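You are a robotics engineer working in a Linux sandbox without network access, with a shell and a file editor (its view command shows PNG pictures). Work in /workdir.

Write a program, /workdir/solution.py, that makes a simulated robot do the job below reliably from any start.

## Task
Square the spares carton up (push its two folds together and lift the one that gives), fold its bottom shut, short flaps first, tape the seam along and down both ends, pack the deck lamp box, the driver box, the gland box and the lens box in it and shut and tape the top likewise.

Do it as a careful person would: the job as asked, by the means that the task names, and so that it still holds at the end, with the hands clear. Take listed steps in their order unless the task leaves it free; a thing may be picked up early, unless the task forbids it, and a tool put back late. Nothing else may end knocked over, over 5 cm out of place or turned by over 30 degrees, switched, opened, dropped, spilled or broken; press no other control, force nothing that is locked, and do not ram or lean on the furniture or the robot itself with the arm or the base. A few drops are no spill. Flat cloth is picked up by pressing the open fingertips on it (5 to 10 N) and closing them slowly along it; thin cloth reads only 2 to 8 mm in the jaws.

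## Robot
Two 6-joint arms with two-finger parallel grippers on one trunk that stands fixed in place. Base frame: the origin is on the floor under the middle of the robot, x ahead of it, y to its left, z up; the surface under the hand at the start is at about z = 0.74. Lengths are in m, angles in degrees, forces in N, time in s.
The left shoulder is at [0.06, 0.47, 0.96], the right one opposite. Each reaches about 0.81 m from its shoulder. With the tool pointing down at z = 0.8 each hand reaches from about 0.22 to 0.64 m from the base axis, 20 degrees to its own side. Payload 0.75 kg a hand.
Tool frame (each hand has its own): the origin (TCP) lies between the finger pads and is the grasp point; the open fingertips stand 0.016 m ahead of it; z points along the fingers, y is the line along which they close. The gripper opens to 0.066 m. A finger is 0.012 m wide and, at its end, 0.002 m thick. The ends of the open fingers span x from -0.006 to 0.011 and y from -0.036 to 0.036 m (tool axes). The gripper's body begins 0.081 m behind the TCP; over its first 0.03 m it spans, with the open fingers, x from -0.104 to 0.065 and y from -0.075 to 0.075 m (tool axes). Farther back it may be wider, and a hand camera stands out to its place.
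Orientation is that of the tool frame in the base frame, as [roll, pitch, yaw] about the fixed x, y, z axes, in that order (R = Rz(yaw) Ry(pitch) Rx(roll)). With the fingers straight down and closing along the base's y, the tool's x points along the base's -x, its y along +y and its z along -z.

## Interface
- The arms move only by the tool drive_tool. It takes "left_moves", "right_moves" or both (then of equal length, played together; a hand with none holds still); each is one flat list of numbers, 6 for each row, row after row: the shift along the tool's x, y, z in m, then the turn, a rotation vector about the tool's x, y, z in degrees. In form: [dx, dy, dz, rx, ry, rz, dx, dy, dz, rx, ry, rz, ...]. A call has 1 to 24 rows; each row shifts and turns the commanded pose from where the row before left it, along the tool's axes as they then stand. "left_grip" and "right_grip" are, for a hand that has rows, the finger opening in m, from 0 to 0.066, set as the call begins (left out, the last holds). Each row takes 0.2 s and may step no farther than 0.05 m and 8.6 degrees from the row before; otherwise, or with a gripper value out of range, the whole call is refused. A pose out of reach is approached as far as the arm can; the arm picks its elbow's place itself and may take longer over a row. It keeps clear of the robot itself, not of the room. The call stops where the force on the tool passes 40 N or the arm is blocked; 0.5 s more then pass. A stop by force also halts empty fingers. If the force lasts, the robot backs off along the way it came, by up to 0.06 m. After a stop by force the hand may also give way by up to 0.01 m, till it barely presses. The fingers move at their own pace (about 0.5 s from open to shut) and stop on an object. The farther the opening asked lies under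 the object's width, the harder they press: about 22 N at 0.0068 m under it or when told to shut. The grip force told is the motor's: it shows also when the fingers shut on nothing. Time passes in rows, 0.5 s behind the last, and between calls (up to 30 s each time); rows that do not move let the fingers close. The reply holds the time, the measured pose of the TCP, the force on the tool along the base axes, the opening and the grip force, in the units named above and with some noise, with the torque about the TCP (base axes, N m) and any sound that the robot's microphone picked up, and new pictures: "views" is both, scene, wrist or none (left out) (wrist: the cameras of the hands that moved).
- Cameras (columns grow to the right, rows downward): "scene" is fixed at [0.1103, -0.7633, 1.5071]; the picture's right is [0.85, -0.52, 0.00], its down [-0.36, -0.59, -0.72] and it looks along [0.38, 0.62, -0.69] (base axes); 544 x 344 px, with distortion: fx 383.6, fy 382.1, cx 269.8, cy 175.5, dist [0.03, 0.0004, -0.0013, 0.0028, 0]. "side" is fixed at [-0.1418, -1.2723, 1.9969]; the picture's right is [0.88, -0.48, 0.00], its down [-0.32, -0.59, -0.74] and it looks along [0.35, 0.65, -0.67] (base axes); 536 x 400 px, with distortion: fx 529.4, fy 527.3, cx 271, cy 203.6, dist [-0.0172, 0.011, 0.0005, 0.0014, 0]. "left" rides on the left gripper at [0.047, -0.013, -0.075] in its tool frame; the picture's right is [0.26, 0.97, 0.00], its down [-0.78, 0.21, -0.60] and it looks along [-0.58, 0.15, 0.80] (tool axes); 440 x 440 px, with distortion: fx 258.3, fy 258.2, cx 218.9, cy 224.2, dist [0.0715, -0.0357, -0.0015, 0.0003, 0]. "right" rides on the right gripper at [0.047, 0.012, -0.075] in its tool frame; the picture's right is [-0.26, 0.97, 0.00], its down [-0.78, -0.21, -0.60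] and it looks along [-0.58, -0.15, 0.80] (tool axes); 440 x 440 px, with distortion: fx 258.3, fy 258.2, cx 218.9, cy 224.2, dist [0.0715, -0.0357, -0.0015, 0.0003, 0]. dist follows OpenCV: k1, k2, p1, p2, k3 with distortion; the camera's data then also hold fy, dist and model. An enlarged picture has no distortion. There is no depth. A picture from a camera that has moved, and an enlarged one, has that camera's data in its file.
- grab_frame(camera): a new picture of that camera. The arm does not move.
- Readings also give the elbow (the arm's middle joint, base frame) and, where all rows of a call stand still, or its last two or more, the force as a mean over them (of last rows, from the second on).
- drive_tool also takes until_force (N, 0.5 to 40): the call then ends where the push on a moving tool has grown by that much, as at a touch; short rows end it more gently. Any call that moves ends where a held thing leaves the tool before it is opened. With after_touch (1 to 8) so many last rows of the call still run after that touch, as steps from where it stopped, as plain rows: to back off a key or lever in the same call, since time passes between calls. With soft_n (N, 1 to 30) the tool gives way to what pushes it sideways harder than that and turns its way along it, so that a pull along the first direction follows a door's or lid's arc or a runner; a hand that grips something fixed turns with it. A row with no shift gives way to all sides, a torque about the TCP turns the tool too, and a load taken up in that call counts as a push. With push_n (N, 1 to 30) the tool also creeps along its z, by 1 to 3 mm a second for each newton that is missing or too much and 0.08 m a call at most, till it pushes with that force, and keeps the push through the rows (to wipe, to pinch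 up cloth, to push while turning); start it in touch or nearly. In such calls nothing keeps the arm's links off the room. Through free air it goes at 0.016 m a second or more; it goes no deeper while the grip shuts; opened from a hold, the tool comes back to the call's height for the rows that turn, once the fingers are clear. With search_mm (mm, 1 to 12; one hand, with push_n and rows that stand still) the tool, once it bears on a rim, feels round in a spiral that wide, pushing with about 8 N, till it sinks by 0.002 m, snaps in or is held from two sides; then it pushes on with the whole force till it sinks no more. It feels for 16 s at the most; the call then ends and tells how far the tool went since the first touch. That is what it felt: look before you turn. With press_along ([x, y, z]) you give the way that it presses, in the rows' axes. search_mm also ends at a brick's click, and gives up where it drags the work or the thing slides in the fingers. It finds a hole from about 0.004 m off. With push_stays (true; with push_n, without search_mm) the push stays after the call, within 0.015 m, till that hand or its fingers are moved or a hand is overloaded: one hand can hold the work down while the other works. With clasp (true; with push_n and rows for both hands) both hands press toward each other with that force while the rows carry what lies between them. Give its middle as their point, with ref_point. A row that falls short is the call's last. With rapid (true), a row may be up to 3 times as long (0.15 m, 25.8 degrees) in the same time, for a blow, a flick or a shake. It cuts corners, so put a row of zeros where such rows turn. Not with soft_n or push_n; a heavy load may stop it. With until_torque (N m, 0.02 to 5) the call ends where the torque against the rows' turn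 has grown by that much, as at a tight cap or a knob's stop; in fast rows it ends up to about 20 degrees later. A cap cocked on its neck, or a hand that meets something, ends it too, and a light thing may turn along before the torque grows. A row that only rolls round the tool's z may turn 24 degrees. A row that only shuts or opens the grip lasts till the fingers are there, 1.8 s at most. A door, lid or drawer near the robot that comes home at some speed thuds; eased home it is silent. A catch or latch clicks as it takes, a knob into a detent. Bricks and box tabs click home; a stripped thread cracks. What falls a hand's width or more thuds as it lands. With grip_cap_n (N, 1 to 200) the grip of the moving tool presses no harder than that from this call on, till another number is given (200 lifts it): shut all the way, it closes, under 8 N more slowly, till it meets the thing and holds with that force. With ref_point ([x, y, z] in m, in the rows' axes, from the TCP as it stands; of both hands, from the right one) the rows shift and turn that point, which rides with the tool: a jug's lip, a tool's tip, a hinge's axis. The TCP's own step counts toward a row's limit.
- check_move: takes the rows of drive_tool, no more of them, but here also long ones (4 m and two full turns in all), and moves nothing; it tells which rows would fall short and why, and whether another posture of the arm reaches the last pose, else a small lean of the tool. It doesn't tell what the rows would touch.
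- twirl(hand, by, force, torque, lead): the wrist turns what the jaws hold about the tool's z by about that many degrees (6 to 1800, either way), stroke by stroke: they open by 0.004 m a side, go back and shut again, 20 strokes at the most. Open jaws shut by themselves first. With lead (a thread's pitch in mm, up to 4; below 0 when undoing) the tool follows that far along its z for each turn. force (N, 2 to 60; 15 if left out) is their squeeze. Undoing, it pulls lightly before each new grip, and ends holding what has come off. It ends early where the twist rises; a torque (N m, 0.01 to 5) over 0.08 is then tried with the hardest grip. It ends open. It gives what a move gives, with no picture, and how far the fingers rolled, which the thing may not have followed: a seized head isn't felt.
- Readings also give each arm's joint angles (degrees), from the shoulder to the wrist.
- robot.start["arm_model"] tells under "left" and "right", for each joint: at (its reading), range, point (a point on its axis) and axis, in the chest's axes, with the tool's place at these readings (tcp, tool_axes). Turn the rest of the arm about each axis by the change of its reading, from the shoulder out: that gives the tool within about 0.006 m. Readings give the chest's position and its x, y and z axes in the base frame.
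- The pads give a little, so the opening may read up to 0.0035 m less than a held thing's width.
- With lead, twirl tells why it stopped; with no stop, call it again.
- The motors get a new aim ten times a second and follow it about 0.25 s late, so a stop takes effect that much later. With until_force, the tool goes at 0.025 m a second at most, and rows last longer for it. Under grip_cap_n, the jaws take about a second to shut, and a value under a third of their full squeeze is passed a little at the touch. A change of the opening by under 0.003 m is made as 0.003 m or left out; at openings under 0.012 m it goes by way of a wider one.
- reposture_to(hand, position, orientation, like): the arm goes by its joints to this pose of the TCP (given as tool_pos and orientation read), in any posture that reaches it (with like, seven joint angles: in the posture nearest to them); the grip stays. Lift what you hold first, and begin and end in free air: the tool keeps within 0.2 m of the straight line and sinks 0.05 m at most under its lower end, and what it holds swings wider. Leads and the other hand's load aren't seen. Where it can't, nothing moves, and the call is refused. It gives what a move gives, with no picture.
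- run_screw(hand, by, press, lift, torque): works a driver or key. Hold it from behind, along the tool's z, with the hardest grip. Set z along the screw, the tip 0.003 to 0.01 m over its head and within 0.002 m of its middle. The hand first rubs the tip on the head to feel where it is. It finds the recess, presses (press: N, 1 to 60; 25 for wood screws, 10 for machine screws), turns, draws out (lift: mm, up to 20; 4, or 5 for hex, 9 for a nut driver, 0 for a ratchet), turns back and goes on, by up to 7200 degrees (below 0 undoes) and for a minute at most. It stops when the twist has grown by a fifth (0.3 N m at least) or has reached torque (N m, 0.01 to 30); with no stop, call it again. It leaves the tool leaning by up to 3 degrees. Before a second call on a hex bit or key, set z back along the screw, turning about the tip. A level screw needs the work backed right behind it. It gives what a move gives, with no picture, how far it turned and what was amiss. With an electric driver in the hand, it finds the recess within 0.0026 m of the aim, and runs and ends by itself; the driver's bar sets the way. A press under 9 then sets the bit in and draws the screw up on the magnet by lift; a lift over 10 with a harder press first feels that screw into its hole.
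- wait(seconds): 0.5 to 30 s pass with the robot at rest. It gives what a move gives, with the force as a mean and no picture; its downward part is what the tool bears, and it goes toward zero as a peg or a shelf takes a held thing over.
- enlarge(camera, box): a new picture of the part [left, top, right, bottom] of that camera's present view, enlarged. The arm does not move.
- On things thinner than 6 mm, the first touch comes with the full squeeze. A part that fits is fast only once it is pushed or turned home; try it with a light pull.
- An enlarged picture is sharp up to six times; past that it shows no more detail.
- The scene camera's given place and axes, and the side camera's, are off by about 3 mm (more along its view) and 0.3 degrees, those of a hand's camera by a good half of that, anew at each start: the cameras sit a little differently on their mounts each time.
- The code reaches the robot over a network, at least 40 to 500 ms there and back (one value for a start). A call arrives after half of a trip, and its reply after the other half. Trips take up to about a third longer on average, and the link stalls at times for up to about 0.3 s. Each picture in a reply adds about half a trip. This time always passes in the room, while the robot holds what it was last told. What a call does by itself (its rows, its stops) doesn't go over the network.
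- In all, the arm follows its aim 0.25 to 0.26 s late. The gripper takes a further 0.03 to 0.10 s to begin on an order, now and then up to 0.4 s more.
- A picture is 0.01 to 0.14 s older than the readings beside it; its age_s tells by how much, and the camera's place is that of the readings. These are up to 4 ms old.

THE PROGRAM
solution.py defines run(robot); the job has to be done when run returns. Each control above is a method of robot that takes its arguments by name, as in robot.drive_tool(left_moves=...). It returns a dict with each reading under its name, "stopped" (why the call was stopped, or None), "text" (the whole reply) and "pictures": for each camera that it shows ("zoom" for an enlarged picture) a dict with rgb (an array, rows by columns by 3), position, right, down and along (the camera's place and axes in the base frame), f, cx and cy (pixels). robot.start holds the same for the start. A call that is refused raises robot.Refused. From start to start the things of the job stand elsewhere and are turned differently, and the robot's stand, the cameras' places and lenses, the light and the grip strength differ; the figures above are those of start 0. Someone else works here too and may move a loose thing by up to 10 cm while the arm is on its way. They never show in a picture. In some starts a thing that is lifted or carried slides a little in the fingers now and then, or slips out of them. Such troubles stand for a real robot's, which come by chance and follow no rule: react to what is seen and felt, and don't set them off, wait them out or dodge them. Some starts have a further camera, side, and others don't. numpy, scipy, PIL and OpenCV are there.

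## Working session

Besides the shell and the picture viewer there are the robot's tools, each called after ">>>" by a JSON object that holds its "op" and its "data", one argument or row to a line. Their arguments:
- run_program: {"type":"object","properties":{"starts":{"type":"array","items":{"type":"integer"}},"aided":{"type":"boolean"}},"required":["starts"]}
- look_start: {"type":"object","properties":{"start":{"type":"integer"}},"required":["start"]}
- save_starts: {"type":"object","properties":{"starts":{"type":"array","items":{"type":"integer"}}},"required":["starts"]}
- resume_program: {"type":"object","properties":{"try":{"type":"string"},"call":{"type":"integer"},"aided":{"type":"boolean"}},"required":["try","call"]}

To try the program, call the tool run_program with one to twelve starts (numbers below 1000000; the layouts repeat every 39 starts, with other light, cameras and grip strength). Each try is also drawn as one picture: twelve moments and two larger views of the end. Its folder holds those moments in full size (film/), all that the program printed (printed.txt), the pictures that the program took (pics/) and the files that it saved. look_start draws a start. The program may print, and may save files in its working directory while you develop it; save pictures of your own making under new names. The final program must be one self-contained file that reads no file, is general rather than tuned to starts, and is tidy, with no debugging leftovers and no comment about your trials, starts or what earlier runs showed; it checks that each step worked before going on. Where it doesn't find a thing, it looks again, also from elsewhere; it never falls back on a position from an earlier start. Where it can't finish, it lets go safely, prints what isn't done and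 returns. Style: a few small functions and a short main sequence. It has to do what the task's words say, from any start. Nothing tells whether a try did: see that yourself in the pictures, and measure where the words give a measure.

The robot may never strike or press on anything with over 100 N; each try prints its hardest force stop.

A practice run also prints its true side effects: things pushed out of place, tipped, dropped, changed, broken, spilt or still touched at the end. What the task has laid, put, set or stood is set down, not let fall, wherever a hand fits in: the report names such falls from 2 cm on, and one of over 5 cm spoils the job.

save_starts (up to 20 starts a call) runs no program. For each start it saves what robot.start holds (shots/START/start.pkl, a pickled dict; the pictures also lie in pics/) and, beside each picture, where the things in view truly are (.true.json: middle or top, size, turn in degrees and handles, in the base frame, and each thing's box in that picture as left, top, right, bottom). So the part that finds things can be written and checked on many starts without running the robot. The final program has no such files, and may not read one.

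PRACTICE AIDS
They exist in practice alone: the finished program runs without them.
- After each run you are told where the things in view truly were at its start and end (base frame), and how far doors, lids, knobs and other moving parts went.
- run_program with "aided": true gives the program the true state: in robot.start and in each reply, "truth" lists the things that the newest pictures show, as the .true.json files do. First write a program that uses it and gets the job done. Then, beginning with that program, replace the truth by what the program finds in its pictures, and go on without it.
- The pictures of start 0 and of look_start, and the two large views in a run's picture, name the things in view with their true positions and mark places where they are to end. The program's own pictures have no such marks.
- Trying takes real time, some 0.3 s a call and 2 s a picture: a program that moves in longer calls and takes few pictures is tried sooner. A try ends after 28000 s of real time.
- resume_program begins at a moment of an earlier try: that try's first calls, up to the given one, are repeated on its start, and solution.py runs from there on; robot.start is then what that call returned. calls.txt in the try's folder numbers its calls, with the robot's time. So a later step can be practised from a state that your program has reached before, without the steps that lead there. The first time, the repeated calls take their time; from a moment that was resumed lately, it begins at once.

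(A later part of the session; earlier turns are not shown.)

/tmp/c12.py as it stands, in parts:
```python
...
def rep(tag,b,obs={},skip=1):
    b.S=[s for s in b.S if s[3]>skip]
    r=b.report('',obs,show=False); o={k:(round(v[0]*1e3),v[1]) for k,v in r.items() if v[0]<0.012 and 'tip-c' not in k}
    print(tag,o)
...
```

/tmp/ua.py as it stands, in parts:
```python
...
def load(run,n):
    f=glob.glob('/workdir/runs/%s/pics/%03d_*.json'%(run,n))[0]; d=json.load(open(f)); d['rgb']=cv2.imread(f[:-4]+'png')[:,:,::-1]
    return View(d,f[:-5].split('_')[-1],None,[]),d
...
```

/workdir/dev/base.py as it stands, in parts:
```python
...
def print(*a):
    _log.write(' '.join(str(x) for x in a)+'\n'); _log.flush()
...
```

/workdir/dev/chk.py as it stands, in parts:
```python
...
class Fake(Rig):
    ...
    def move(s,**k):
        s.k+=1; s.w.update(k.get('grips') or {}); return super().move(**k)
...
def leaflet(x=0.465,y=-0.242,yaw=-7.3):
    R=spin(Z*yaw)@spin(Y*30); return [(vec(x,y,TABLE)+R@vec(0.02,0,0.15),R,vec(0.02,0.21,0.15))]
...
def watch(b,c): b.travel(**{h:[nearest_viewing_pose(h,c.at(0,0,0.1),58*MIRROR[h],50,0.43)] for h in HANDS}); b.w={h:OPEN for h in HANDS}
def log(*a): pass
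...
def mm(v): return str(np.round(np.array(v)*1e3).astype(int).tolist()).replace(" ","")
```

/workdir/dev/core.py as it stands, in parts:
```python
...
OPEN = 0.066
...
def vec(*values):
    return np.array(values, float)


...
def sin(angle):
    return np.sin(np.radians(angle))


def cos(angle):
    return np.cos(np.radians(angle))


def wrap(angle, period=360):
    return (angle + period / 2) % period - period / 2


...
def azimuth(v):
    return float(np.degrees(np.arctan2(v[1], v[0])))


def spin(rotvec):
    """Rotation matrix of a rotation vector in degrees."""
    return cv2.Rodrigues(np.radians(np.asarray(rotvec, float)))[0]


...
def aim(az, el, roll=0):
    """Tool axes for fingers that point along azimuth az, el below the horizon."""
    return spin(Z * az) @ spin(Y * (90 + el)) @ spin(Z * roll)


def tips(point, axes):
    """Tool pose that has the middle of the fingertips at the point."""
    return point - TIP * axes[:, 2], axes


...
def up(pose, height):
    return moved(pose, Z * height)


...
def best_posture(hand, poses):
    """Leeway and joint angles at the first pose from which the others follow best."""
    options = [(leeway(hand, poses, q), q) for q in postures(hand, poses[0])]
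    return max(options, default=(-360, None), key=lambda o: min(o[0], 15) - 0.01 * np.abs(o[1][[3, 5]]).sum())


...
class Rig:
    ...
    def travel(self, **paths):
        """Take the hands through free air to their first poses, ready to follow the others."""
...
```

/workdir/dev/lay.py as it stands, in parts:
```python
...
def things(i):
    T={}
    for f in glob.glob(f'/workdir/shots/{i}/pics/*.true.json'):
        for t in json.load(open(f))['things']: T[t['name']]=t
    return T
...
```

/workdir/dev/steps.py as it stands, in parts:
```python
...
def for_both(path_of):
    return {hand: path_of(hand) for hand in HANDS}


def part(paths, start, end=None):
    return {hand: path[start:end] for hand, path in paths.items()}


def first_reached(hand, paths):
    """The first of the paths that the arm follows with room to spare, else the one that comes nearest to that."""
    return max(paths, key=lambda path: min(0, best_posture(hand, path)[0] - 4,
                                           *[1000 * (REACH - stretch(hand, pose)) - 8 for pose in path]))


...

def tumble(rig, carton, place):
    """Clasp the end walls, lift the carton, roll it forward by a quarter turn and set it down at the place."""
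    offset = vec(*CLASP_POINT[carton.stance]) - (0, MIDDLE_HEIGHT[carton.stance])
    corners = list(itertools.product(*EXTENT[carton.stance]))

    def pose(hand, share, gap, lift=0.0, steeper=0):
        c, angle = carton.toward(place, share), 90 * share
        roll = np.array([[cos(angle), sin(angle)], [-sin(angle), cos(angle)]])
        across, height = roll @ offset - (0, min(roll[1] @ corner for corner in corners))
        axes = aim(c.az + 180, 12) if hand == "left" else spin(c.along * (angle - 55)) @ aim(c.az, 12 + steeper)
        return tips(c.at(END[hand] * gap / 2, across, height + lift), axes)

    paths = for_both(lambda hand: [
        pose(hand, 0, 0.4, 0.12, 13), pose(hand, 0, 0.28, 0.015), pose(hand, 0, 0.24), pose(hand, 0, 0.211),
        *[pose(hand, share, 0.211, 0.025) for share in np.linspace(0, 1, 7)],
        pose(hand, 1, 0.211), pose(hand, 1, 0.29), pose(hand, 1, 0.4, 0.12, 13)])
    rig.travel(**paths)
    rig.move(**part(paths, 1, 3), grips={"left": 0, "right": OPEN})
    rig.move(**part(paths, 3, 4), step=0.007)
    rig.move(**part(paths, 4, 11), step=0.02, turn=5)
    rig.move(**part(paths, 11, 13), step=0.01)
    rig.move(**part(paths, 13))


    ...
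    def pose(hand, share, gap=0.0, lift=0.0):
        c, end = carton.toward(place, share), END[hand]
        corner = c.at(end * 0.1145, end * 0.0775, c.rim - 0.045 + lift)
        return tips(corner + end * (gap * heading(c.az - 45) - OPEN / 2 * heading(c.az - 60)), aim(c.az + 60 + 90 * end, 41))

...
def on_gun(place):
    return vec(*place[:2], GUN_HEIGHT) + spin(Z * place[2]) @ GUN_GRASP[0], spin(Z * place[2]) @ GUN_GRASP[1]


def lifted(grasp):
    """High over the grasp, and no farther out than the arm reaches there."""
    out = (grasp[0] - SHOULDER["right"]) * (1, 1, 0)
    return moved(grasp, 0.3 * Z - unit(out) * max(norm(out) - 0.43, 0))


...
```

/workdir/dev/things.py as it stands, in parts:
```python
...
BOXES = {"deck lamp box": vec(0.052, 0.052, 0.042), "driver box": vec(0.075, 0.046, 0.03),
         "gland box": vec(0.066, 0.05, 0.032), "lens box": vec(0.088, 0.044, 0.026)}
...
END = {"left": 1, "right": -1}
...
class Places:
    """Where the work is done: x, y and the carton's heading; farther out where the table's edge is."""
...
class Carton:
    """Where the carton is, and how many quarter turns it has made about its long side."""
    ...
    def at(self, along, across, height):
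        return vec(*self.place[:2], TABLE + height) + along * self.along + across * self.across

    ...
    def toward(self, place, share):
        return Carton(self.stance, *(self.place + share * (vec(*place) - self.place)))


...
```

```bash
cd /workdir; cat > /tmp/q.py <<'E'
import sys,pickle,numpy as np
exec(open('/workdir/dev/lab.py').read())
H=pickle.load(open('/workdir/runs/'+sys.argv[1]+'/hist.pkl','rb'))
a,b=int(sys.argv[2]),int(sys.argv[3]); last=None
for e in H:
    if a<=e['n']<=b and e['n']!=last:
        last=e['n']
        for h in e['used']:
            A=e['arms'][h]; print(e['n'],h[0],'q',e['q'][h].round(0),'want',A['q'].round(0),mm(e[h]),'F',np.round(e['F'][h][:3]))
E
python3 /tmp/q.py 094_start1048 242 252; python3 /tmp/q.py 094_start1048 287 300; grep -n "refused" runs/094_start1048/log.txt | head; cat dev/chk.py; cat /tmp/c14*
```

```text
242 r q [-17.  18. 103.  -2.  64. 175.] want [-18.  19. 102.  -1.  64. 173.] [432,-593,872] F [-6.  1.  1.]
244 r q [-17.  31. 108.  -2.  46. 176.] want [-17.  31. 107.  -1.  46. 174.] [430,-588,763] F [ 1. -0.  3.]
245 r q [-17.  31. 108.  -2.  46. 176.] want [-17.  31. 108.  -1.  46. 174.] [430,-586,762] F [ 2. -2.  1.]
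246 r q [-17.  31. 108.  -1.  46. 175.] want [-17.  31. 108.  -1.  46. 174.] [430,-585,762] F [ 1. -1.  3.]
247 r q [-17.  14. 101.  -2.  70. 175.] want [-17.  14. 100.  -1.  70. 173.] [428,-588,911] F [ 0.  1. -8.]
248 r q [-17.   8.  80.  -2.  97. 175.] want [-17.   9.  78.  -1.  98. 173.] [426,-590,1059] F [ 0.  0. -7.]
249 r q [ -7.  -8. 102.  -3.  15.  90.] want [ -9.  -8. 102.  -0.  15.  87.] [560,-538,1178] F [ 6.  0. -2.]
250 r q [  2. -25. 126.  -1. -69.   2.] want [  0. -25. 125.   0. -68.   0.] [388,-457,1371] F [ 5.  0. -2.]
251 r q [  2. -25. 126.  -1. -69.   2.] want [  0. -25. 125.   0. -68.   0.] [388,-457,1370] F [ 4.  1. -4.]
252 r q [ -5.  -8. 142. -38. -54.  68.] want [ -6.  -8. 141. -37. -54.  66.] [474,-407,1069] F [ 0.  0. -2.]
288 r q [ 88.  12.  99.  78. -62. -84.] want [ 87.  11.  99.  80. -63. -88.] [253,24,1139] F [-1.  7. -4.]
290 r q [  1. -25. 126.  -1. -20.   2.] want [  0. -25. 125.   0. -20.   0.] [479,-460,1237] F [-5.  0. -6.]
291 r q [ -3. -17. 114.  -6.   9.  50.] want [ -4. -17. 114.  -0.   9.  43.] [517,-500,1170] F [-4. -0. -6.]
292 r q [ -8.  -9. 103.  -2.  38.  89.] want [ -9.  -9. 103.  -0.  39.  86.] [513,-538,1109] F [-5.  1. -7.]
293 r q [-12.  -1.  92.  -3.  67. 133.] want [-13.  -1.  92.  -0.  68. 130.] [475,-568,1068] F [-5.  2. -7.]
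294 r q [-14.   3.  87.  -2.  82. 155.] want [-15.   3.  86.  -1.  82. 151.] [448,-578,1060] F [-7.  1. -7.]
295 r q [-15.   5.  84.  -2.  89. 166.] want [-16.   5.  83.  -1.  90. 162.] [434,-582,1059] F [-5.  2. -7.]
296 l q [ 46.  54.  44.  56.  74. -93.] want [ 45.  56.  44.  53.  76. -93.] [369,-84,932] F [-2.  2. 18.]
297 l q [ 46.  54.  44.  56.  74. -92.] want [ 45.  56.  44.  53.  76. -93.] [369,-84,932] F [-1.  1. 20.]
298 l q [ 46.  54.  43.  55.  75. -92.] want [ 45.  56.  44.  53.  76. -93.] [368,-84,932] F [-6.  7. 18.]
import sys
for f in ('core','sight','survey','things','find','steps','job','body'): exec(open('/workdir/dev/%s.py'%f).read())
sys.path.insert(0,'/workdir/dev'); from lay import things
from scipy.spatial import cKDTree
np.set_printoptions(precision=3,suppress=True,linewidth=170)
class R0:
    class Refused(Exception): pass
_HP={}
def hp(w):
    w=round(w,3)
    if w not in _HP: _HP[w]=hand_points(w,0.012)
    return _HP[w]
def ring(c,r,h):
    return np.array([[c[0]+r*cos(a),c[1]+r*sin(a),z] for a in range(0,360,20) for z in (-h,0,h)])
GUNP=np.vstack([ring((0.034,0.0095),0.053,0.027),ring((0.1415,-0.05),0.011,0.027),box_points((-0.1535,-0.024,-0.029,-0.007,-0.017,0.017),0.015),box_points((0.08,0.14,-0.05,-0.02,-0.027,0.027),0.015)])
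def capsule(a,b,r):
    d=unit(b-a); e=unit(np.cross(d,vec(0.3,0.2,0.9))); f=np.cross(d,e)
    return np.array([a+(b-a)*s+r*(e*cos(k)+f*sin(k)) for s in np.linspace(0,1,14) for k in range(0,360,45)])
def boxdist(P,c,R,half):
    d=np.abs((P-c)@R)-half
    return (np.linalg.norm(np.maximum(d,0),axis=1)+np.minimum(d.max(1),0)).min()
class Fake(Rig):
    def __init__(s):
        s.robot=R0; s.arms={}; s.w={h:OPEN for h in HANDS}; s.S=[]; s.gun=None; s.t=0; s.obs={}; s.k=0; s.notes=[]
        for h in HANDS:
            a=Arm.__new__(Arm); a.hand=h; a.load=NO_LOAD; a.casts=[]; a.taken_from=None; a.errors=np.zeros(12); a.way=np.zeros(6); a.sure=True
            a.q=best_posture(h,[HOME[h]])[1]; a.sent=a.command(HOME[h],a.q); s.arms[h]=a
        s.heard='rip'; s.reading={'stopped':None,'text':'','right_gripper_force':27}
    def at(s,h): return s.goal(h)
    def force(s,h): return np.zeros(3)
    def width(s,h): return s.w[h]
    def rec(s,q=None):
        qq={h:s.arms[h].q.copy() for h in HANDS}; qq.update(q or {})
        s.S.append((qq,dict(s.w),s.gun if s.arms['right'].load[0] else None,s.k))
    def rows_to(s,c): s.rec(); return super().rows_to(c)
    def move(s,**k):
        s.k+=1; s.w.update(k.get('grips') or {}); return super().move(**k)
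    def strain(s,h): return vec(max(0.752+0.016-s.goal(h)[0][2],0)/0.004,0)
    def call(s,name,**k):
        if name=='drive_tool': s.t+=0.8+0.2*max(len(v) for n,v in k.items() if 'moves' in n)/6
        if name=='wait': s.t+=k['seconds']
        if name=='reposture_to':
            h=k['hand']; q=np.delete(k['like'],2); q0=s.arms[h].q; s.k+=1; s.t+=3; s.notes.append('jump %s k%d %s'%(h[0],s.k,(q-q0).round()))
            for x in np.linspace(q0,q,int(np.abs(q-q0).max()/6)+2): s.rec({h:x})
        return s.reading
    def report(s,tag,obs={},show=True,lim=0.02):
        res={}
        def put(n,v,k):
            if n not in res or v<res[n][0]: res[n]=(v,k)
        for q,w,gun,k in s.S:
            PP={}
            for h in HANDS:
                e,wr,p,_,_,R=chain(h,q[h]); H=hp(w[h]); body=H[:,2]<-0.03
                parts={h[0].upper()+'tip':H[~body]@R.T+p,h[0].upper()+'hand':H[body]@R.T+p,h[0].upper()+'arm':np.vstack([capsule(e,wr,0.04),capsule((e+SHOULDER[h])/2,e,0.04)])}
                if h=='right' and gun is not None: parts['gun']=((GUNP-gun[0])@gun[1])@R.T+p
                PP[h]=parts
                put(h[0]+' joint',min((q[h]-JOINT_LOW).min(),(JOINT_HIGH-q[h]).min())/1000,k); put(h[0]+' reach',REACH-norm(wr-SHOULDER[h]),k)
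                for n,pts in parts.items():
                    put(n+'-table',pts[:,2].min()-TABLE,k)
                    put(n+'-platform',boxdist(pts,vec(-0.12,0,0.79),np.eye(3),vec(0.3,0.65,0.04)),k)
                    for on,bs in obs.items():
                        for b in bs: put(n+'-'+on,boxdist(pts,*b),k)
            for ln,lp in PP['left'].items():
                tr=cKDTree(lp)
                for rn,rp in PP['right'].items(): put(ln+'/'+rn,tr.query(rp)[0].min(),k)
        o=['%s %.0f@%d'%(n,v*1e3,k) for n,(v,k) in res.items() if v<lim]
        if show: print('%-10s t%.0f'%(tag,s.t),'; '.join(o),*s.notes)
        s.S=[]; s.k=0; s.t=0; s.notes=[]; return res
def leaflet(x=0.465,y=-0.242,yaw=-7.3):
    R=spin(Z*yaw)@spin(Y*30); return [(vec(x,y,TABLE)+R@vec(0.02,0,0.15),R,vec(0.02,0.21,0.15))]
def static(b,h,poses,gun=None):
    m,q=best_posture(h,poses)
    if m==-360: return False
    b.gun=gun; b.arms['right'].load=(0.43,np.zeros(3)) if gun else NO_LOAD
    for p in poses: q=nearest_posture(h,p,q); b.rec({h:q})
    return m
def solid(c,h,half_w=0.077,w0=0): return [(c.at(0,w0,h/2),np.column_stack([c.along,-c.across,Z]),vec(0.113,half_w,h/2))]
def shell(c,lo,hi,ends=True):
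    R=np.column_stack([c.along,-c.across,Z]); m=(lo+hi)/2; hh=(hi-lo)/2
    return [(c.at(0,s*0.086,m),R,vec(0.113,0.012,hh)) for s in (1,-1)]+[(c.at(s*0.122,0,m),R,vec(0.012,0.076,hh)) for s in (1,-1) if ends]
PARKED=[(vec(0.4,0.285,0.761),np.eye(3),vec(0.15,0.044,0.021))]
HELD=[(vec(-0.048,-0.018,-0.008),aim(0,105,180))]
def see_held_gun(rig,c):
    rig.travel(left=[nearest_viewing_pose('left',rig.at("right")[0]-0.04*Z,c.az+180,35,0.45)]); rig.gun=HELD[0]; return rig.gun
def close_in(rig,hand,place,spot,grasp_at,lift):
    g=grasp_at(place)
    if not g: raise Failed('no grasp')
    g=g[0]
    rig.travel(**{hand:[hover(g),up(g,0.05),g,up(g,lift)]}); rig.move(**{hand:[up(g,0.05),g]},step=0.025,grips={hand:OPEN}); return g
def take_box(rig,name,place,grasp_at,lift):
    g=close_in(rig,'left',place,None,partial(grasp_at,name),lift); rig.w['left']=BOXES[name][1]; rig.move(left=up(g,lift)); return g
def take_gun(rig,place,homes=None):
    g=close_in(rig,'right',place,None,lambda p:[on_gun(p)],0.15); rig.w['right']=0.022; rig.gun=GUN_GRASP; rig.arms['right'].taken_from=g; rig.arms['right'].load=(0.43,np.zeros(3)); rig.move(right=lifted(g))
def watch(b,c): b.travel(**{h:[nearest_viewing_pose(h,c.at(0,0,0.1),58*MIRROR[h],50,0.43)] for h in HANDS}); b.w={h:OPEN for h in HANDS}
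def log(*a): pass
Roller.place=lambda s:(max(s.row[0]-0.008,-0.126),max(s.row[1],0.005) if abs(s.row[0])<0.11 and abs(s.row[2])<20 else s.row[1])
_go=Roller.go
def _go2(s,*r,**k):
    if s.row[0]>0.105 and s.row[2]>70 and s.row[1]<0:
        s.rig.gun=(s.rig.gun[0],spin(Z*15)@HELD[0][1]); s.rig.w['right']=0.022+(0.005 if s.row[0]<0.095 else 0)
    _go(s,*r,**k); return s.row[0]>-0.118
Roller.go=_go2
_hf=hold_flaps
def hold_flaps(r,c):
    try: _hf(r,c)
    except Failed: pass
def off_seam(v,c,p): return 0.0
Fake.look=lambda s,c:None
def watch_tape(b,c):
    P={'left':nearest_viewing_pose('left',c.at(0,0,c.rim),c.az-180,45,0.44),'right':nearest_viewing_pose('right',c.at(0,0,c.rim),c.az-10,45,0.44)}
    for h,p in P.items():
        d=c.at(0,0,c.rim)-(p[0]+p[1]@vec(0.047,0.012*MIRROR[h],-0.075)); b.notes.append('%s az%+.0f el%.0f d%.2f'%(h,wrap(azimuth(d)-c.az,180),np.degrees(np.arcsin(-unit(d)[2])),norm(d)))
    b.travel(**{h:[p] for h,p in P.items()})
def mm(v): return str(np.round(np.array(v)*1e3).astype(int).tolist()).replace(" ","")
exec(open('/tmp/c12.py').read().split('for e in')[0])
for e in (0.17,0.25,0.3):
  P=Places(e); leaf={'leaf':leaflet()} if e<0.19 else {}
  for d in ((0,0,0),(0,-0.03,6),(0.015,-0.03,5),(-0.01,0,5),(0.02,-0.03,-5),(0,0.03,0)):
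    c=Carton(1,*P.taping+d); b=Fake()
    try: watch(b,c); b.S=[]; b.k=0; tumble(b,c,P.on_side); rep('%s %s tumble'%(e,d),b,leaf)
    except Failed as x: print('FAILED',x)
```

```bash
cd /workdir; cat dev/lay.py; cat /tmp/c12.py; python3 - <<'E'
import pickle,glob
s=pickle.load(open(sorted(glob.glob('shots/*/start.pkl'))[0],'rb'))
print([j['range'] for j in s['arm_model']['right']['joints']] if 'joints' in s['arm_model']['right'] else s['arm_model']['right'])
E
cat > /tmp/g1.py <<'E'
exec(open('/workdir/dev/chk.py').read())
o=[]
for i in range(39):
    T=things(i); t=T['red tape gun']; p=vec(*t['centre'][:2],t['yaw']); g=on_gun(p)
    m,q=best_posture('right',[g,up(g,0.15),lifted(g)])
    o.append('%d:(%d,%d) y%d m%.0f q6 %.0f'%(i,*(p[:2]*1e3),p[2],m,q[5]))
print('; '.join(o))
E
python3 /tmp/g1.py
```

```text
import json,glob,numpy as np,cv2,pickle
def things(i):
    T={}
    for f in glob.glob(f'/workdir/shots/{i}/pics/*.true.json'):
        for t in json.load(open(f))['things']: T[t['name']]=t
    return T
if __name__=='__main__':
    names=set()
    ims=[]
    for i in range(39):
        T=things(i); names|=set(T)
        S=230; im=np.full((int(.95*S),int(1.35*S*0.66/0.66)-60,3),255,np.uint8)
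        def px(x,y): return (int((0.38-y)*200),int((1.0-x)*200))
        im=np.full((200,240,3),255,np.uint8)
        def rect(c,sx,sy,yaw,col):
            a=np.radians(yaw); e=np.array([np.cos(a),np.sin(a)]); f=np.array([-e[1],e[0]])
            P=[np.array(c[:2])+e*sx/2*s+f*sy/2*t for s,t in((1,1),(1,-1),(-1,-1),(-1,1))]
            cv2.polylines(im,[np.array([px(*p) for p in P])],True,col,1)
        for n,t in T.items():
            if n=='spares carton':
                a=np.radians(t['yaw']); c=np.array(t['centre'][:2])+0.075*np.array([np.cos(a),np.sin(a)])
                rect(c,0.37,0.25,t['yaw'],(0,100,200)); rect(t['centre'],0.22,0.25,t['yaw'],(0,100,200))
            elif 'size' in t and 'centre' in t: rect(t['centre'],t['size'][0],t['size'][1],t['yaw'],(0,0,255) if 'gun' in n else (200,0,0) if 'box' in n else (0,150,0))
        for y in(.47,-.47): cv2.circle(im,px(0.06,y),4,(0,0,0),-1)
        cv2.circle(im,px(0.4,0),1,(0,0,0),-1)
        cv2.putText(im,str(i),(2,12),0,0.45,(0,0,0),1); cv2.rectangle(im,(0,0),(239,199),(128,128,128))
        ims.append(im)
    ims+= [ims[0]*0]*3
    cv2.imwrite('/workdir/pics/t.png',np.vstack([np.hstack(ims[i:i+7]) for i in range(0,42,7)]))
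    print(names)
exec(open('/workdir/dev/chk.py').read())
def rep(tag,b,obs={},skip=1):
    b.S=[s for s in b.S if s[3]>skip]
    r=b.report('',obs,show=False); o={k:(round(v[0]*1e3),v[1]) for k,v in r.items() if v[0]<0.012 and 'tip-c' not in k}
    print(tag,o)
for e in (0.17,0.25,0.3):
  P=Places(e); leaf={'leaf':leaflet()} if e<0.19 else {}
  for st in (1,3):
   for d in ((0,-0.024,0),(-0.012,-0.02,3),(0.01,-0.016,0),(0,-0.016,2.5),(0.014,0,0)):
    c=Carton(st,*P.taping+d); b=Fake()
    try:
        watch(b,c); rep('%s %d %s watch'%(e,st,d),b,leaf,0)
        c0=Carton(st,*(P.bottom_up if st==1 else P.packing)); watch(b,c0); b.S=[]; b.k=0; slide(b,c0,c.place); rep('    slide',b,leaf)
        watch(b,c); b.S=[]; b.k=0; fold_short_flaps(b,c); rep('    short',b,leaf)
        for h,cc in (('right',c.folded(88,0,0)),('left',c.folded(88,0,50))):
            watch(b,c); b.S=[]; b.k=0; fold_long_flap(b,cc,h); rep('    long '+h,b,{'c':solid(c,c.rim),**leaf})
        watch(b,c); b.S=[]; b.k=0; tumble(b,c,P.taping,0); rep('    carry',b,leaf)
        watch(b,c); b.S=[]; b.k=0; watch_tape(b,c); print('    ',b.notes[:2]); rep('    wt',b,leaf)
        if st==1: watch(b,c); b.S=[]; b.k=0; tumble(b,c,P.on_side); rep('    tumble',b,leaf)
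    except Failed as x: print('FAILED',x)
{'at': [39.23, 1.88, 0.0, 95.04, -0.04, 83.65, 39.1], 'range': [[-175.0, 175.0], [-104.0, 70.0], [0.0, 0.0], [2.0, 178.0], [-175.0, 175.0], [-105.0, 126.0], [-175.0, 175.0]], 'point': [[0.06, -0.47, -0.048], [0.06, -0.47, 0.0], [0.06, -0.47, 0.0], [0.1137, -0.4261, 0.2979], [0.2675, -0.3006, 0.2738], [0.3444, -0.2378, 0.2618], [0.3436, -0.2385, 0.157]], 'axis': [[0.0, 0.0, 1.0], [-0.6325, 0.7746, 0.0], [0.0, 0.0, 0.0], [-0.6325, 0.7746, 0.0], [0.769, 0.6279, -0.1204], [-0.6325, 0.7746, -0.0006], [-0.0073, -0.0068, -1.0]], 'slides': [False, False, False, False, False, False, False], 'tcp': [0.343, -0.2391, 0.062], 'tool_axes': [[-1.0, -0.0015, 0.0065], [-0.0016, 1.0, -0.0068], [-0.0065, -0.0068, -1.0]]}Traceback (most recent call last):
  File "/tmp/g1.py", line 4, in <module>
    T=things(i); t=T['red tape gun']; p=vec(*t['centre'][:2],t['yaw']); g=on_gun(p)
                   ~^^^^^^^^^^^^^^^^
KeyError: 'red tape gun'
```

```bash
cd /workdir; sed -i "s/t=T\['red tape gun'\];/t=T.get('red tape gun')\n    if not t: o.append('%d:none'%i); continue\n   /" /tmp/g1.py; python3 /tmp/g1.py
```

```text
0:none; 1:none; 2:none; 3:none; 4:none; 5:(401,-718) y22 m26 q6 122; 6:none; 7:none; 8:none; 9:none; 10:none; 11:(525,-493) y26 m25 q6 150; 12:none; 13:none; 14:(520,-571) y31 m27 q6 136; 15:none; 16:none; 17:(438,-633) y10 m26 q6 146; 18:none; 19:(400,-579) y20 m26 q6 142; 20:none; 21:none; 22:none; 23:none; 24:none; 25:none; 26:none; 27:none; 28:none; 29:none; 30:none; 31:(399,-606) y1 m19 q6 156; 32:none; 33:none; 34:none; 35:none; 36:none; 37:(394,-582) y14 m26 q6 147; 38:(354,-686) y10 m26 q6 134
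```

```bash
cd /workdir; cat > /tmp/g1.py <<'E'
exec(open('/workdir/dev/chk.py').read())
import glob,re
S={}
for f in sorted(glob.glob('/workdir/runs/0[7-9]*/log.txt')):
    st=int(f.split('start')[1].split('/')[0])
    for l in open(f):
        m=re.match(r'\s+gun#\d+\s+\[(-?\d+),(-?\d+)\] (-?\d+) q',l)
        if m: S.setdefault(st%39,{})[st]=tuple(map(int,m.groups())); break
o=[]
for i in sorted(S):
  for st,t in list(S[i].items())[-1:]:
    p=vec(t[0]/1e3,t[1]/1e3,t[2]); g=on_gun(p)
    m,q=best_posture('right',[g,up(g,0.15),lifted(g)])
    o.append('%d:%s m%.0f q6 %.0f'%(i,t,m,q[5]))
print('; '.join(o)); print([i for i in range(39) if i not in S])
E
python3 /tmp/g1.py
```

```text
0:(462, -640, 19) m26 q6 138; 1:(373, -667, 16) m26 q6 132; 3:(454, -512, 8) m11 q6 164; 4:(425, -549, 15) m23 q6 152; 6:(405, -584, 10) m24 q6 151; 7:(519, -659, 0) m19 q6 156; 9:(514, -665, -13) m7 q6 168; 13:(492, -528, 10) m14 q6 161; 14:(514, -574, 30) m27 q6 136; 15:(502, -588, 9) m20 q6 155; 17:(446, -629, 9) m26 q6 148; 18:(380, -614, -10) m11 q6 164; 20:(394, -599, 20) m26 q6 139; 22:(520, -502, 26) m26 q6 149; 24:(505, -606, 33) m27 q6 130; 26:(409, -576, 8) m21 q6 154; 27:(494, -580, 10) m21 q6 154; 29:(357, -583, 10) m26 q6 149; 32:(585, -503, 33) m22 q6 142; 34:(469, -580, -10) m2 q6 173; 36:(449, -537, 16) m22 q6 153; 37:(394, -578, 14) m26 q6 147; 38:(354, -690, 9) m26 q6 134
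[2, 5, 8, 10, 11, 12, 16, 19, 21, 23, 25, 28, 30, 31, 33, 35]
```

```bash
cd /workdir; python3 /tmp/q.py 094_start1046 340 348; cat > /tmp/g2.py <<'E'
exec(open('/workdir/dev/chk.py').read())
import inspect
src=open('/workdir/dev/steps.py').read(); a=src.index('def tumble'); b=src.index('    rig.travel(**paths)',a)
for roll in (55,45,35):
  exec(src[a:b].replace('angle - 55','angle - %d'%roll)+'    return paths\n')
  for e in (0.17,0.25,0.3):
    P=Places(e); o=[]
    for d in ((0,0,-8),(0,0,0),(0,0,6),(0.015,-0.02,9),(0.015,0,12),(0,-0.03,6),(0.03,0.02,6)):
        p=tumble(None,Carton(1,*P.taping+d),P.on_side)
        m,q=best_posture('right',p['right']); o.append('%.0f/%.0f(%.0f,%.0f,%.0f)'%(best_posture('left',p['left'])[0],m,*q[3:]))
    print(roll,e,*o)
E
python3 /tmp/g2.py
```

```text
342 l q [ 66.  21.  42.   9. 115.  18.] want [ 66.  21.  43.   9. 113.  19.] [213,60,1154] F [-4.  8. -6.]
342 r q [ 13.  24.  50.  -1. 116. -99.] want [  11.   26.   47.    5.  117. -104.] [482,-378,1098] F [-7. -1. -5.]
344 l q [ 66.  21.  42.   9. 115.  18.] want [ 66.  21.  43.   9. 113.  19.] [213,60,1154] F [-4.  8. -6.]
344 r q [ 13.  24.  50.  -1. 116. -99.] want [  11.   26.   47.    5.  117. -104.] [482,-378,1098] F [-7. -1. -5.]
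345 l q [ 79.   8. 128.  49. -42. -33.] want [ 80.   8. 128.  49. -44. -32.] [248,23,988] F [ 2. -5. -2.]
346 r q [   1.   44.   63.   63.  107. -166.] want [  -1.   45.   61. -111. -107.   10.] [514,-294,978] F [ 2. -0.  2.]
347 l q [ 74.  31. 118.  34. -50. -18.] want [ 74.  31. 118.  34. -51. -17.] [288,-19,884] F [-1.  4.  2.]
347 r q [   5.   54.   65.   63.  109. -175.] want [   3.   54.   65.   69.  109. -179.] [485,-260,900] F [-7. -0.  2.]
348 l q [ 75.  33. 117.  35. -51. -18.] want [ 75.  31. 118.  35. -51. -18.] [287,-22,875] F [-1.  5.  3.]
55 0.17 23/17(-106,-86,-14) 25/14(-109,-91,-11) 23/11(-111,-94,-9) 23/6(-114,-98,-7) 22/6(-113,-98,-5) 23/8(-114,-97,-10) 24/11(-109,-92,-5)
55 0.25 21/15(-107,-88,-9) 23/10(-110,-93,-5) 22/6(-111,-97,-2) 21/1(-113,-102,1) 21/-0(-112,-103,4) 22/3(-113,-101,-3) 23/5(-109,-97,3)
55 0.3 19/12(-107,-90,-4) 23/6(-110,-96,0) 21/1(-111,-101,4) 20/-4(-111,-107,9) 20/-5(-110,-108,13) 21/-1(-112,-104,3) 22/1(-109,-101,10)
45 0.17 23/13(-110,-86,-1) 25/13(-113,-91,1) 23/11(-115,-94,3) 23/6(-117,-99,5) 22/6(-116,-99,7) 23/7(-117,-98,2) 24/11(-113,-93,7)
45 0.25 21/11(-110,-88,4) 23/10(-113,-94,7) 22/6(-115,-98,9) 21/1(-116,-103,12) 21/-0(-115,-104,15) 22/4(-117,-101,8) 23/5(-113,-98,14)
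45 0.3 19/10(-111,-90,8) 23/6(-113,-97,12) 21/1(-114,-102,16) 20/-2(66,108,-160) 20/1(67,110,-156) 21/-1(-116,-105,14) 22/0(-112,-103,22)
35 0.17 23/9(-114,-87,11) 25/9(-117,-91,13) 23/9(-118,-95,14) 23/5(-120,-100,16) 22/5(-119,-100,18) 23/6(-121,-99,13) 24/9(-116,-94,18)
35 0.25 21/7(-114,-89,16) 23/7(-117,-95,18) 22/5(-118,-100,21) 21/1(61,105,-157) 21/4(62,106,-154) 22/2(-120,-103,19) 23/5(-116,-100,26)
35 0.3 19/6(-115,-92,20) 23/6(-117,-99,23) 21/5(63,104,-153) 20/9(63,111,-149) 20/8(65,113,-144) 21/3(61,107,-154) 22/11(65,105,-146)
```

```bash
cd /workdir; python3 - <<'E'
import re
s=open('dev/steps.py').read()
old=s[s.index("    def pose(hand, share, gap, lift=0.0, steeper=0):"):s.index("    rig.travel(**paths)\n    rig.move(**part(paths, 1, 3), grips={\"left\": 0, \"right\": OPEN})")]
new='''    def pose(hand, twist, share, gap, lift=0.0, steeper=0):
        c, angle = carton.toward(place, share), 90 * share
        roll = np.array([[cos(angle), sin(angle)], [-sin(angle), cos(angle)]])
        across, height = roll @ offset - (0, min(roll[1] @ corner for corner in corners))
        axes = aim(c.az + 180, 12) if hand == "left" else spin(c.along * (angle - twist)) @ aim(c.az, 12 + steeper)
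        return tips(c.at(END[hand] * gap / 2, across, height + lift), axes)

    rows = ((0, 0.4, 0.12, 13), (0, 0.28, 0.015), (0, 0.24), (0, 0.211),
            *[(share, 0.211, 0.025) for share in np.linspace(0, 1, 7)], (1, 0.211), (1, 0.29), (1, 0.4, 0.12, 13))
    paths = for_both(lambda hand: first_reached(hand, [[pose(hand, twist, *row) for row in rows] for twist in (55, 45, 35, 25)]))
'''
open('dev/steps.py','w').write(s.replace(old,new))
E
cat > /tmp/c14.py <<'E'
exec(open('/tmp/c12.py').read().split('for e in')[0])
for e in (0.17,0.25,0.3):
  P=Places(e); leaf={'leaf':leaflet()} if e<0.19 else {}
  for d in ((0,0,0),(0,0,6),(0.015,-0.02,9),(0.015,0,12),(0,-0.03,6),(0.02,-0.03,16),(0.03,0.02,6)):
    c=Carton(1,*P.taping+d); b=Fake()
    try: watch(b,c); b.S=[]; b.k=0; tumble(b,c,P.on_side); rep('%s %s tumble'%(e,d),b,leaf)
    except Failed as x: print('FAILED',x)
E
python3 /tmp/c14.py
```

```text
0.17 (0, 0, 0) tumble {}
0.17 (0, 0, 6) tumble {'Lhand-platform': (-1, 3), 'r joint': (11, 3)}
0.17 (0.015, -0.02, 9) tumble {'Lhand-platform': (1, 3), 'r joint': (6, 3), 'Rhand-leaf': (8, 3)}
0.17 (0.015, 0, 12) tumble {'Lhand-platform': (-3, 3), 'r joint': (6, 3), 'Rhand-leaf': (-10, 3)}
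0.17 (0, -0.03, 6) tumble {'Lhand-platform': (-1, 3), 'r joint': (8, 2)}
0.17 (0.02, -0.03, 16) tumble {'Lhand-platform': (-5, 3), 'r joint': (7, 4), 'Rhand-table': (7, 6), 'Rhand-leaf': (-20, 3), 'Rarm-leaf': (-4, 3)}
0.17 (0.03, 0.02, 6) tumble {'r joint': (11, 3), 'Rhand-leaf': (3, 3)}
0.25 (0, 0, 0) tumble {'r joint': (10, 3)}
0.25 (0, 0, 6) tumble {'Lhand-platform': (12, 3), 'r joint': (6, 3)}
0.25 (0.015, -0.02, 9) tumble {'r joint': (12, 4), 'Rhand-table': (7, 6)}
0.25 (0.015, 0, 12) tumble {'Lhand-platform': (8, 3), 'r joint': (4, 4)}
0.25 (0, -0.03, 6) tumble {'Lhand-platform': (12, 3), 'r joint': (8, 4), 'Rhand-table': (7, 6)}
0.25 (0.02, -0.03, 16) tumble {'Lhand-platform': (2, 3), 'r joint': (5, 4)}
0.25 (0.03, 0.02, 6) tumble {'r joint': (5, 3)}
0.3 (0, 0, 0) tumble {'r joint': (6, 3)}
0.3 (0, 0, 6) tumble {'r joint': (5, 4)}
0.3 (0.015, -0.02, 9) tumble {'r joint': (9, 4)}
0.3 (0.015, 0, 12) tumble {'r joint': (8, 3)}
0.3 (0, -0.03, 6) tumble {'Rhand-table': (7, 6)}
0.3 (0.02, -0.03, 16) tumble {'r joint': (2, 3), 'r reach': (0, 2)}
0.3 (0.03, 0.02, 6) tumble {'r joint': (11, 3)}
```

```bash
cd /workdir; sed -i 's/for twist in (55, 45, 35, 25)/for twist in (55, 45, 35)/' dev/steps.py; python3 - <<'E'
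import glob,re
o=[]
for f in sorted(glob.glob('/workdir/runs/0[89]*/log.txt')):
    t=open(f).read(); e=re.search(r'edge (\S+)',t)
    m=re.search(r'== tape after(.*?)== turn_over',t,re.S)
    if not (m and e): continue
    e=float(e.group(1)); out=max(e-0.18,0)/2
    c=re.findall(r'carton#\d+ 1 \[(-?\d+),(-?\d+)\] (\S+)',m.group(1))
    if c: c=list(map(float,c[-1])); o.append('%.2f:%+.0f,%+.0f,%+.0f'%(e,c[0]-315-out*1e3,c[1]+146-380*out,c[2]-113-165*out))
print(' '.join(sorted(o)))
E
```

```text
0.17:+0,+37,+0 0.17:+3,+18,+2 0.17:+3,+29,+0 0.17:+3,+30,-1 0.17:+4,+20,+0 0.17:+4,+22,+1 0.17:+8,+22,+1 0.18:+16,+8,+0 0.18:+24,-7,+5 0.18:+6,-5,+4 0.20:+6,+8,+1 0.25:+17,-9,+6 0.25:+8,-1,+2 0.26:+15,+6,+2 0.26:+15,-17,+7 0.26:-0,-1,+1 0.30:+10,+17,+1 0.30:+14,-17,+9 0.30:+3,+8,+2 0.30:+6,+25,-3 0.30:+6,+5,+4 0.30:-7,+18,+1
```

```bash
cd /workdir; cat > /tmp/pk.py <<'E'
import sys,pickle,glob,re,numpy as np
exec(open('/workdir/dev/lab.py').read())
for d in sorted(glob.glob('/workdir/runs/%s_start*'%sys.argv[1])):
    t=open(d+'/log.txt').read(); H=pickle.load(open(d+'/hist.pkl','rb'))
    ns=[int(n) for n in re.findall(r'>#(\d+) t\d+ pack lens',t)]
    if not ns: continue
    m=re.search(r'>#%d t\d+ pack lens.*?carton#(\d+)'%ns[0],t,re.S)
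    o=[]
    for n,names in ((ns[0],list(BOXES)[:3]),(int(m.group(1)) if m else 0,['lens box'])):
        e=min(H,key=lambda e:abs(e['n']-n-(0 if len(names)>1 else 0))); T=e['T']
        l,r=vec(*T['left wall']['centre']),vec(*T['right wall']['centre']); c=Carton(3,*(l+r)[:2]/2,azimuth(l-r))
        for b in names:
            v=vec(*T[b]['centre'])-c.at(0,0,0); o.append('%s%s/%d'%(b[:2],mm((v@c.along,v@c.across)),wrap(T[b]['yaw']-c.az,90)))
    print(d[-4:],len(ns),*o)
E
python3 /tmp/pk.py 094; python3 /tmp/pk.py 092;  python3 /tmp/pk.py 091; python3 /tmp/pk.py 090
```

```text
1014 1 de[25,-44]/1 dr[-75,28]/0 gl[27,35]/0 le[-24,26]/1
t171 1 de[21,-43]/0 dr[-80,32]/0 gl[24,38]/-1 le[-30,29]/0
t174 1 de[22,-38]/0 dr[-81,32]/2 gl[23,41]/0 le[-30,31]/0
t188 1 de[22,-42]/0 dr[-77,26]/0 gl[24,31]/-2 le[-28,26]/0
t190 1 de[21,-34]/0 dr[-80,24]/0 gl[23,28]/0 le[-29,22]/0Traceback (most recent call last):
  File "/tmp/pk.py", line 11, in <module>
    l,r=vec(*T['left wall']['centre']),vec(*T['right wall']['centre']); c=Carton(3,*(l+r)[:2]/2,azimuth(l-r))
                                            ~^^^^^^^^^^^^^^
KeyError: 'right wall'
Traceback (most recent call last):
  File "/tmp/pk.py", line 4, in <module>
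    t=open(d+'/log.txt').read(); H=pickle.load(open(d+'/hist.pkl','rb'))
      ~~~~^^^^^^^^^^^^^^
FileNotFoundError: [Errno 2] No such file or directory: '/workdir/runs/092_start26/log.txt'
```

```bash
cd /workdir; python3 - <<'E'
s=open('/tmp/pk.py').read()
s=s.replace("    t=open(d","    if not glob.glob(d+'/log.txt'): continue\n    t=open(d").replace("        l,r=vec","        if 'right wall' not in T or 'left wall' not in T: continue\n        l,r=vec").replace("print(d[-4:]","print(d[-13:]")
open('/tmp/pk.py','w').write(s)
E
python3 /tmp/pk.py 094; python3 /tmp/pk.py 09[012]; python3 /tmp/pk.py 08[5-9]
```

```text
094_start1014 1 de[25,-44]/1 dr[-75,28]/0 gl[27,35]/0 le[-24,26]/1
094_start1021 1 de[26,-43]/0 dr[-75,32]/0 gl[28,38]/-2
094_start1028 1 de[22,-44]/0 dr[-78,29]/0 gl[22,35]/-2 le[-29,26]/0
094_start1029 1 de[25,-42]/0 dr[-78,28]/0 gl[27,35]/-1 le[-26,27]/0
094_start1036 1 de[22,-45]/0 dr[-77,30]/0 gl[26,37]/0 le[-27,25]/0
094_start1038 1 de[24,-43]/0 dr[-79,27]/0 gl[27,32]/-1 le[-28,23]/0
094_start1040 1 de[24,-37]/0 dr[-63,37]/2 gl[28,41]/0
094_start1041 1 de[18,-42]/0 dr[-79,26]/0 gl[24,33]/0 le[31,27]/32
094_start1050 1 de[21,-43]/0 dr[-80,24]/0 gl[24,27]/0 le[-30,22]/0
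094_start1052 1 de[20,-37]/2 dr[-82,27]/0 gl[23,32]/0 le[-31,26]/0
/090_start171 1 de[21,-43]/0 dr[-80,32]/0 gl[24,38]/-1 le[-30,29]/0
/090_start174 1 de[22,-38]/0 dr[-81,32]/2 gl[23,41]/0 le[-30,31]/0
/090_start188 1 de[22,-42]/0 dr[-77,26]/0 gl[24,31]/-2 le[-28,26]/0
/090_start190 1 de[21,-34]/0 dr[-80,24]/0 gl[23,28]/0 le[-29,22]/0
```

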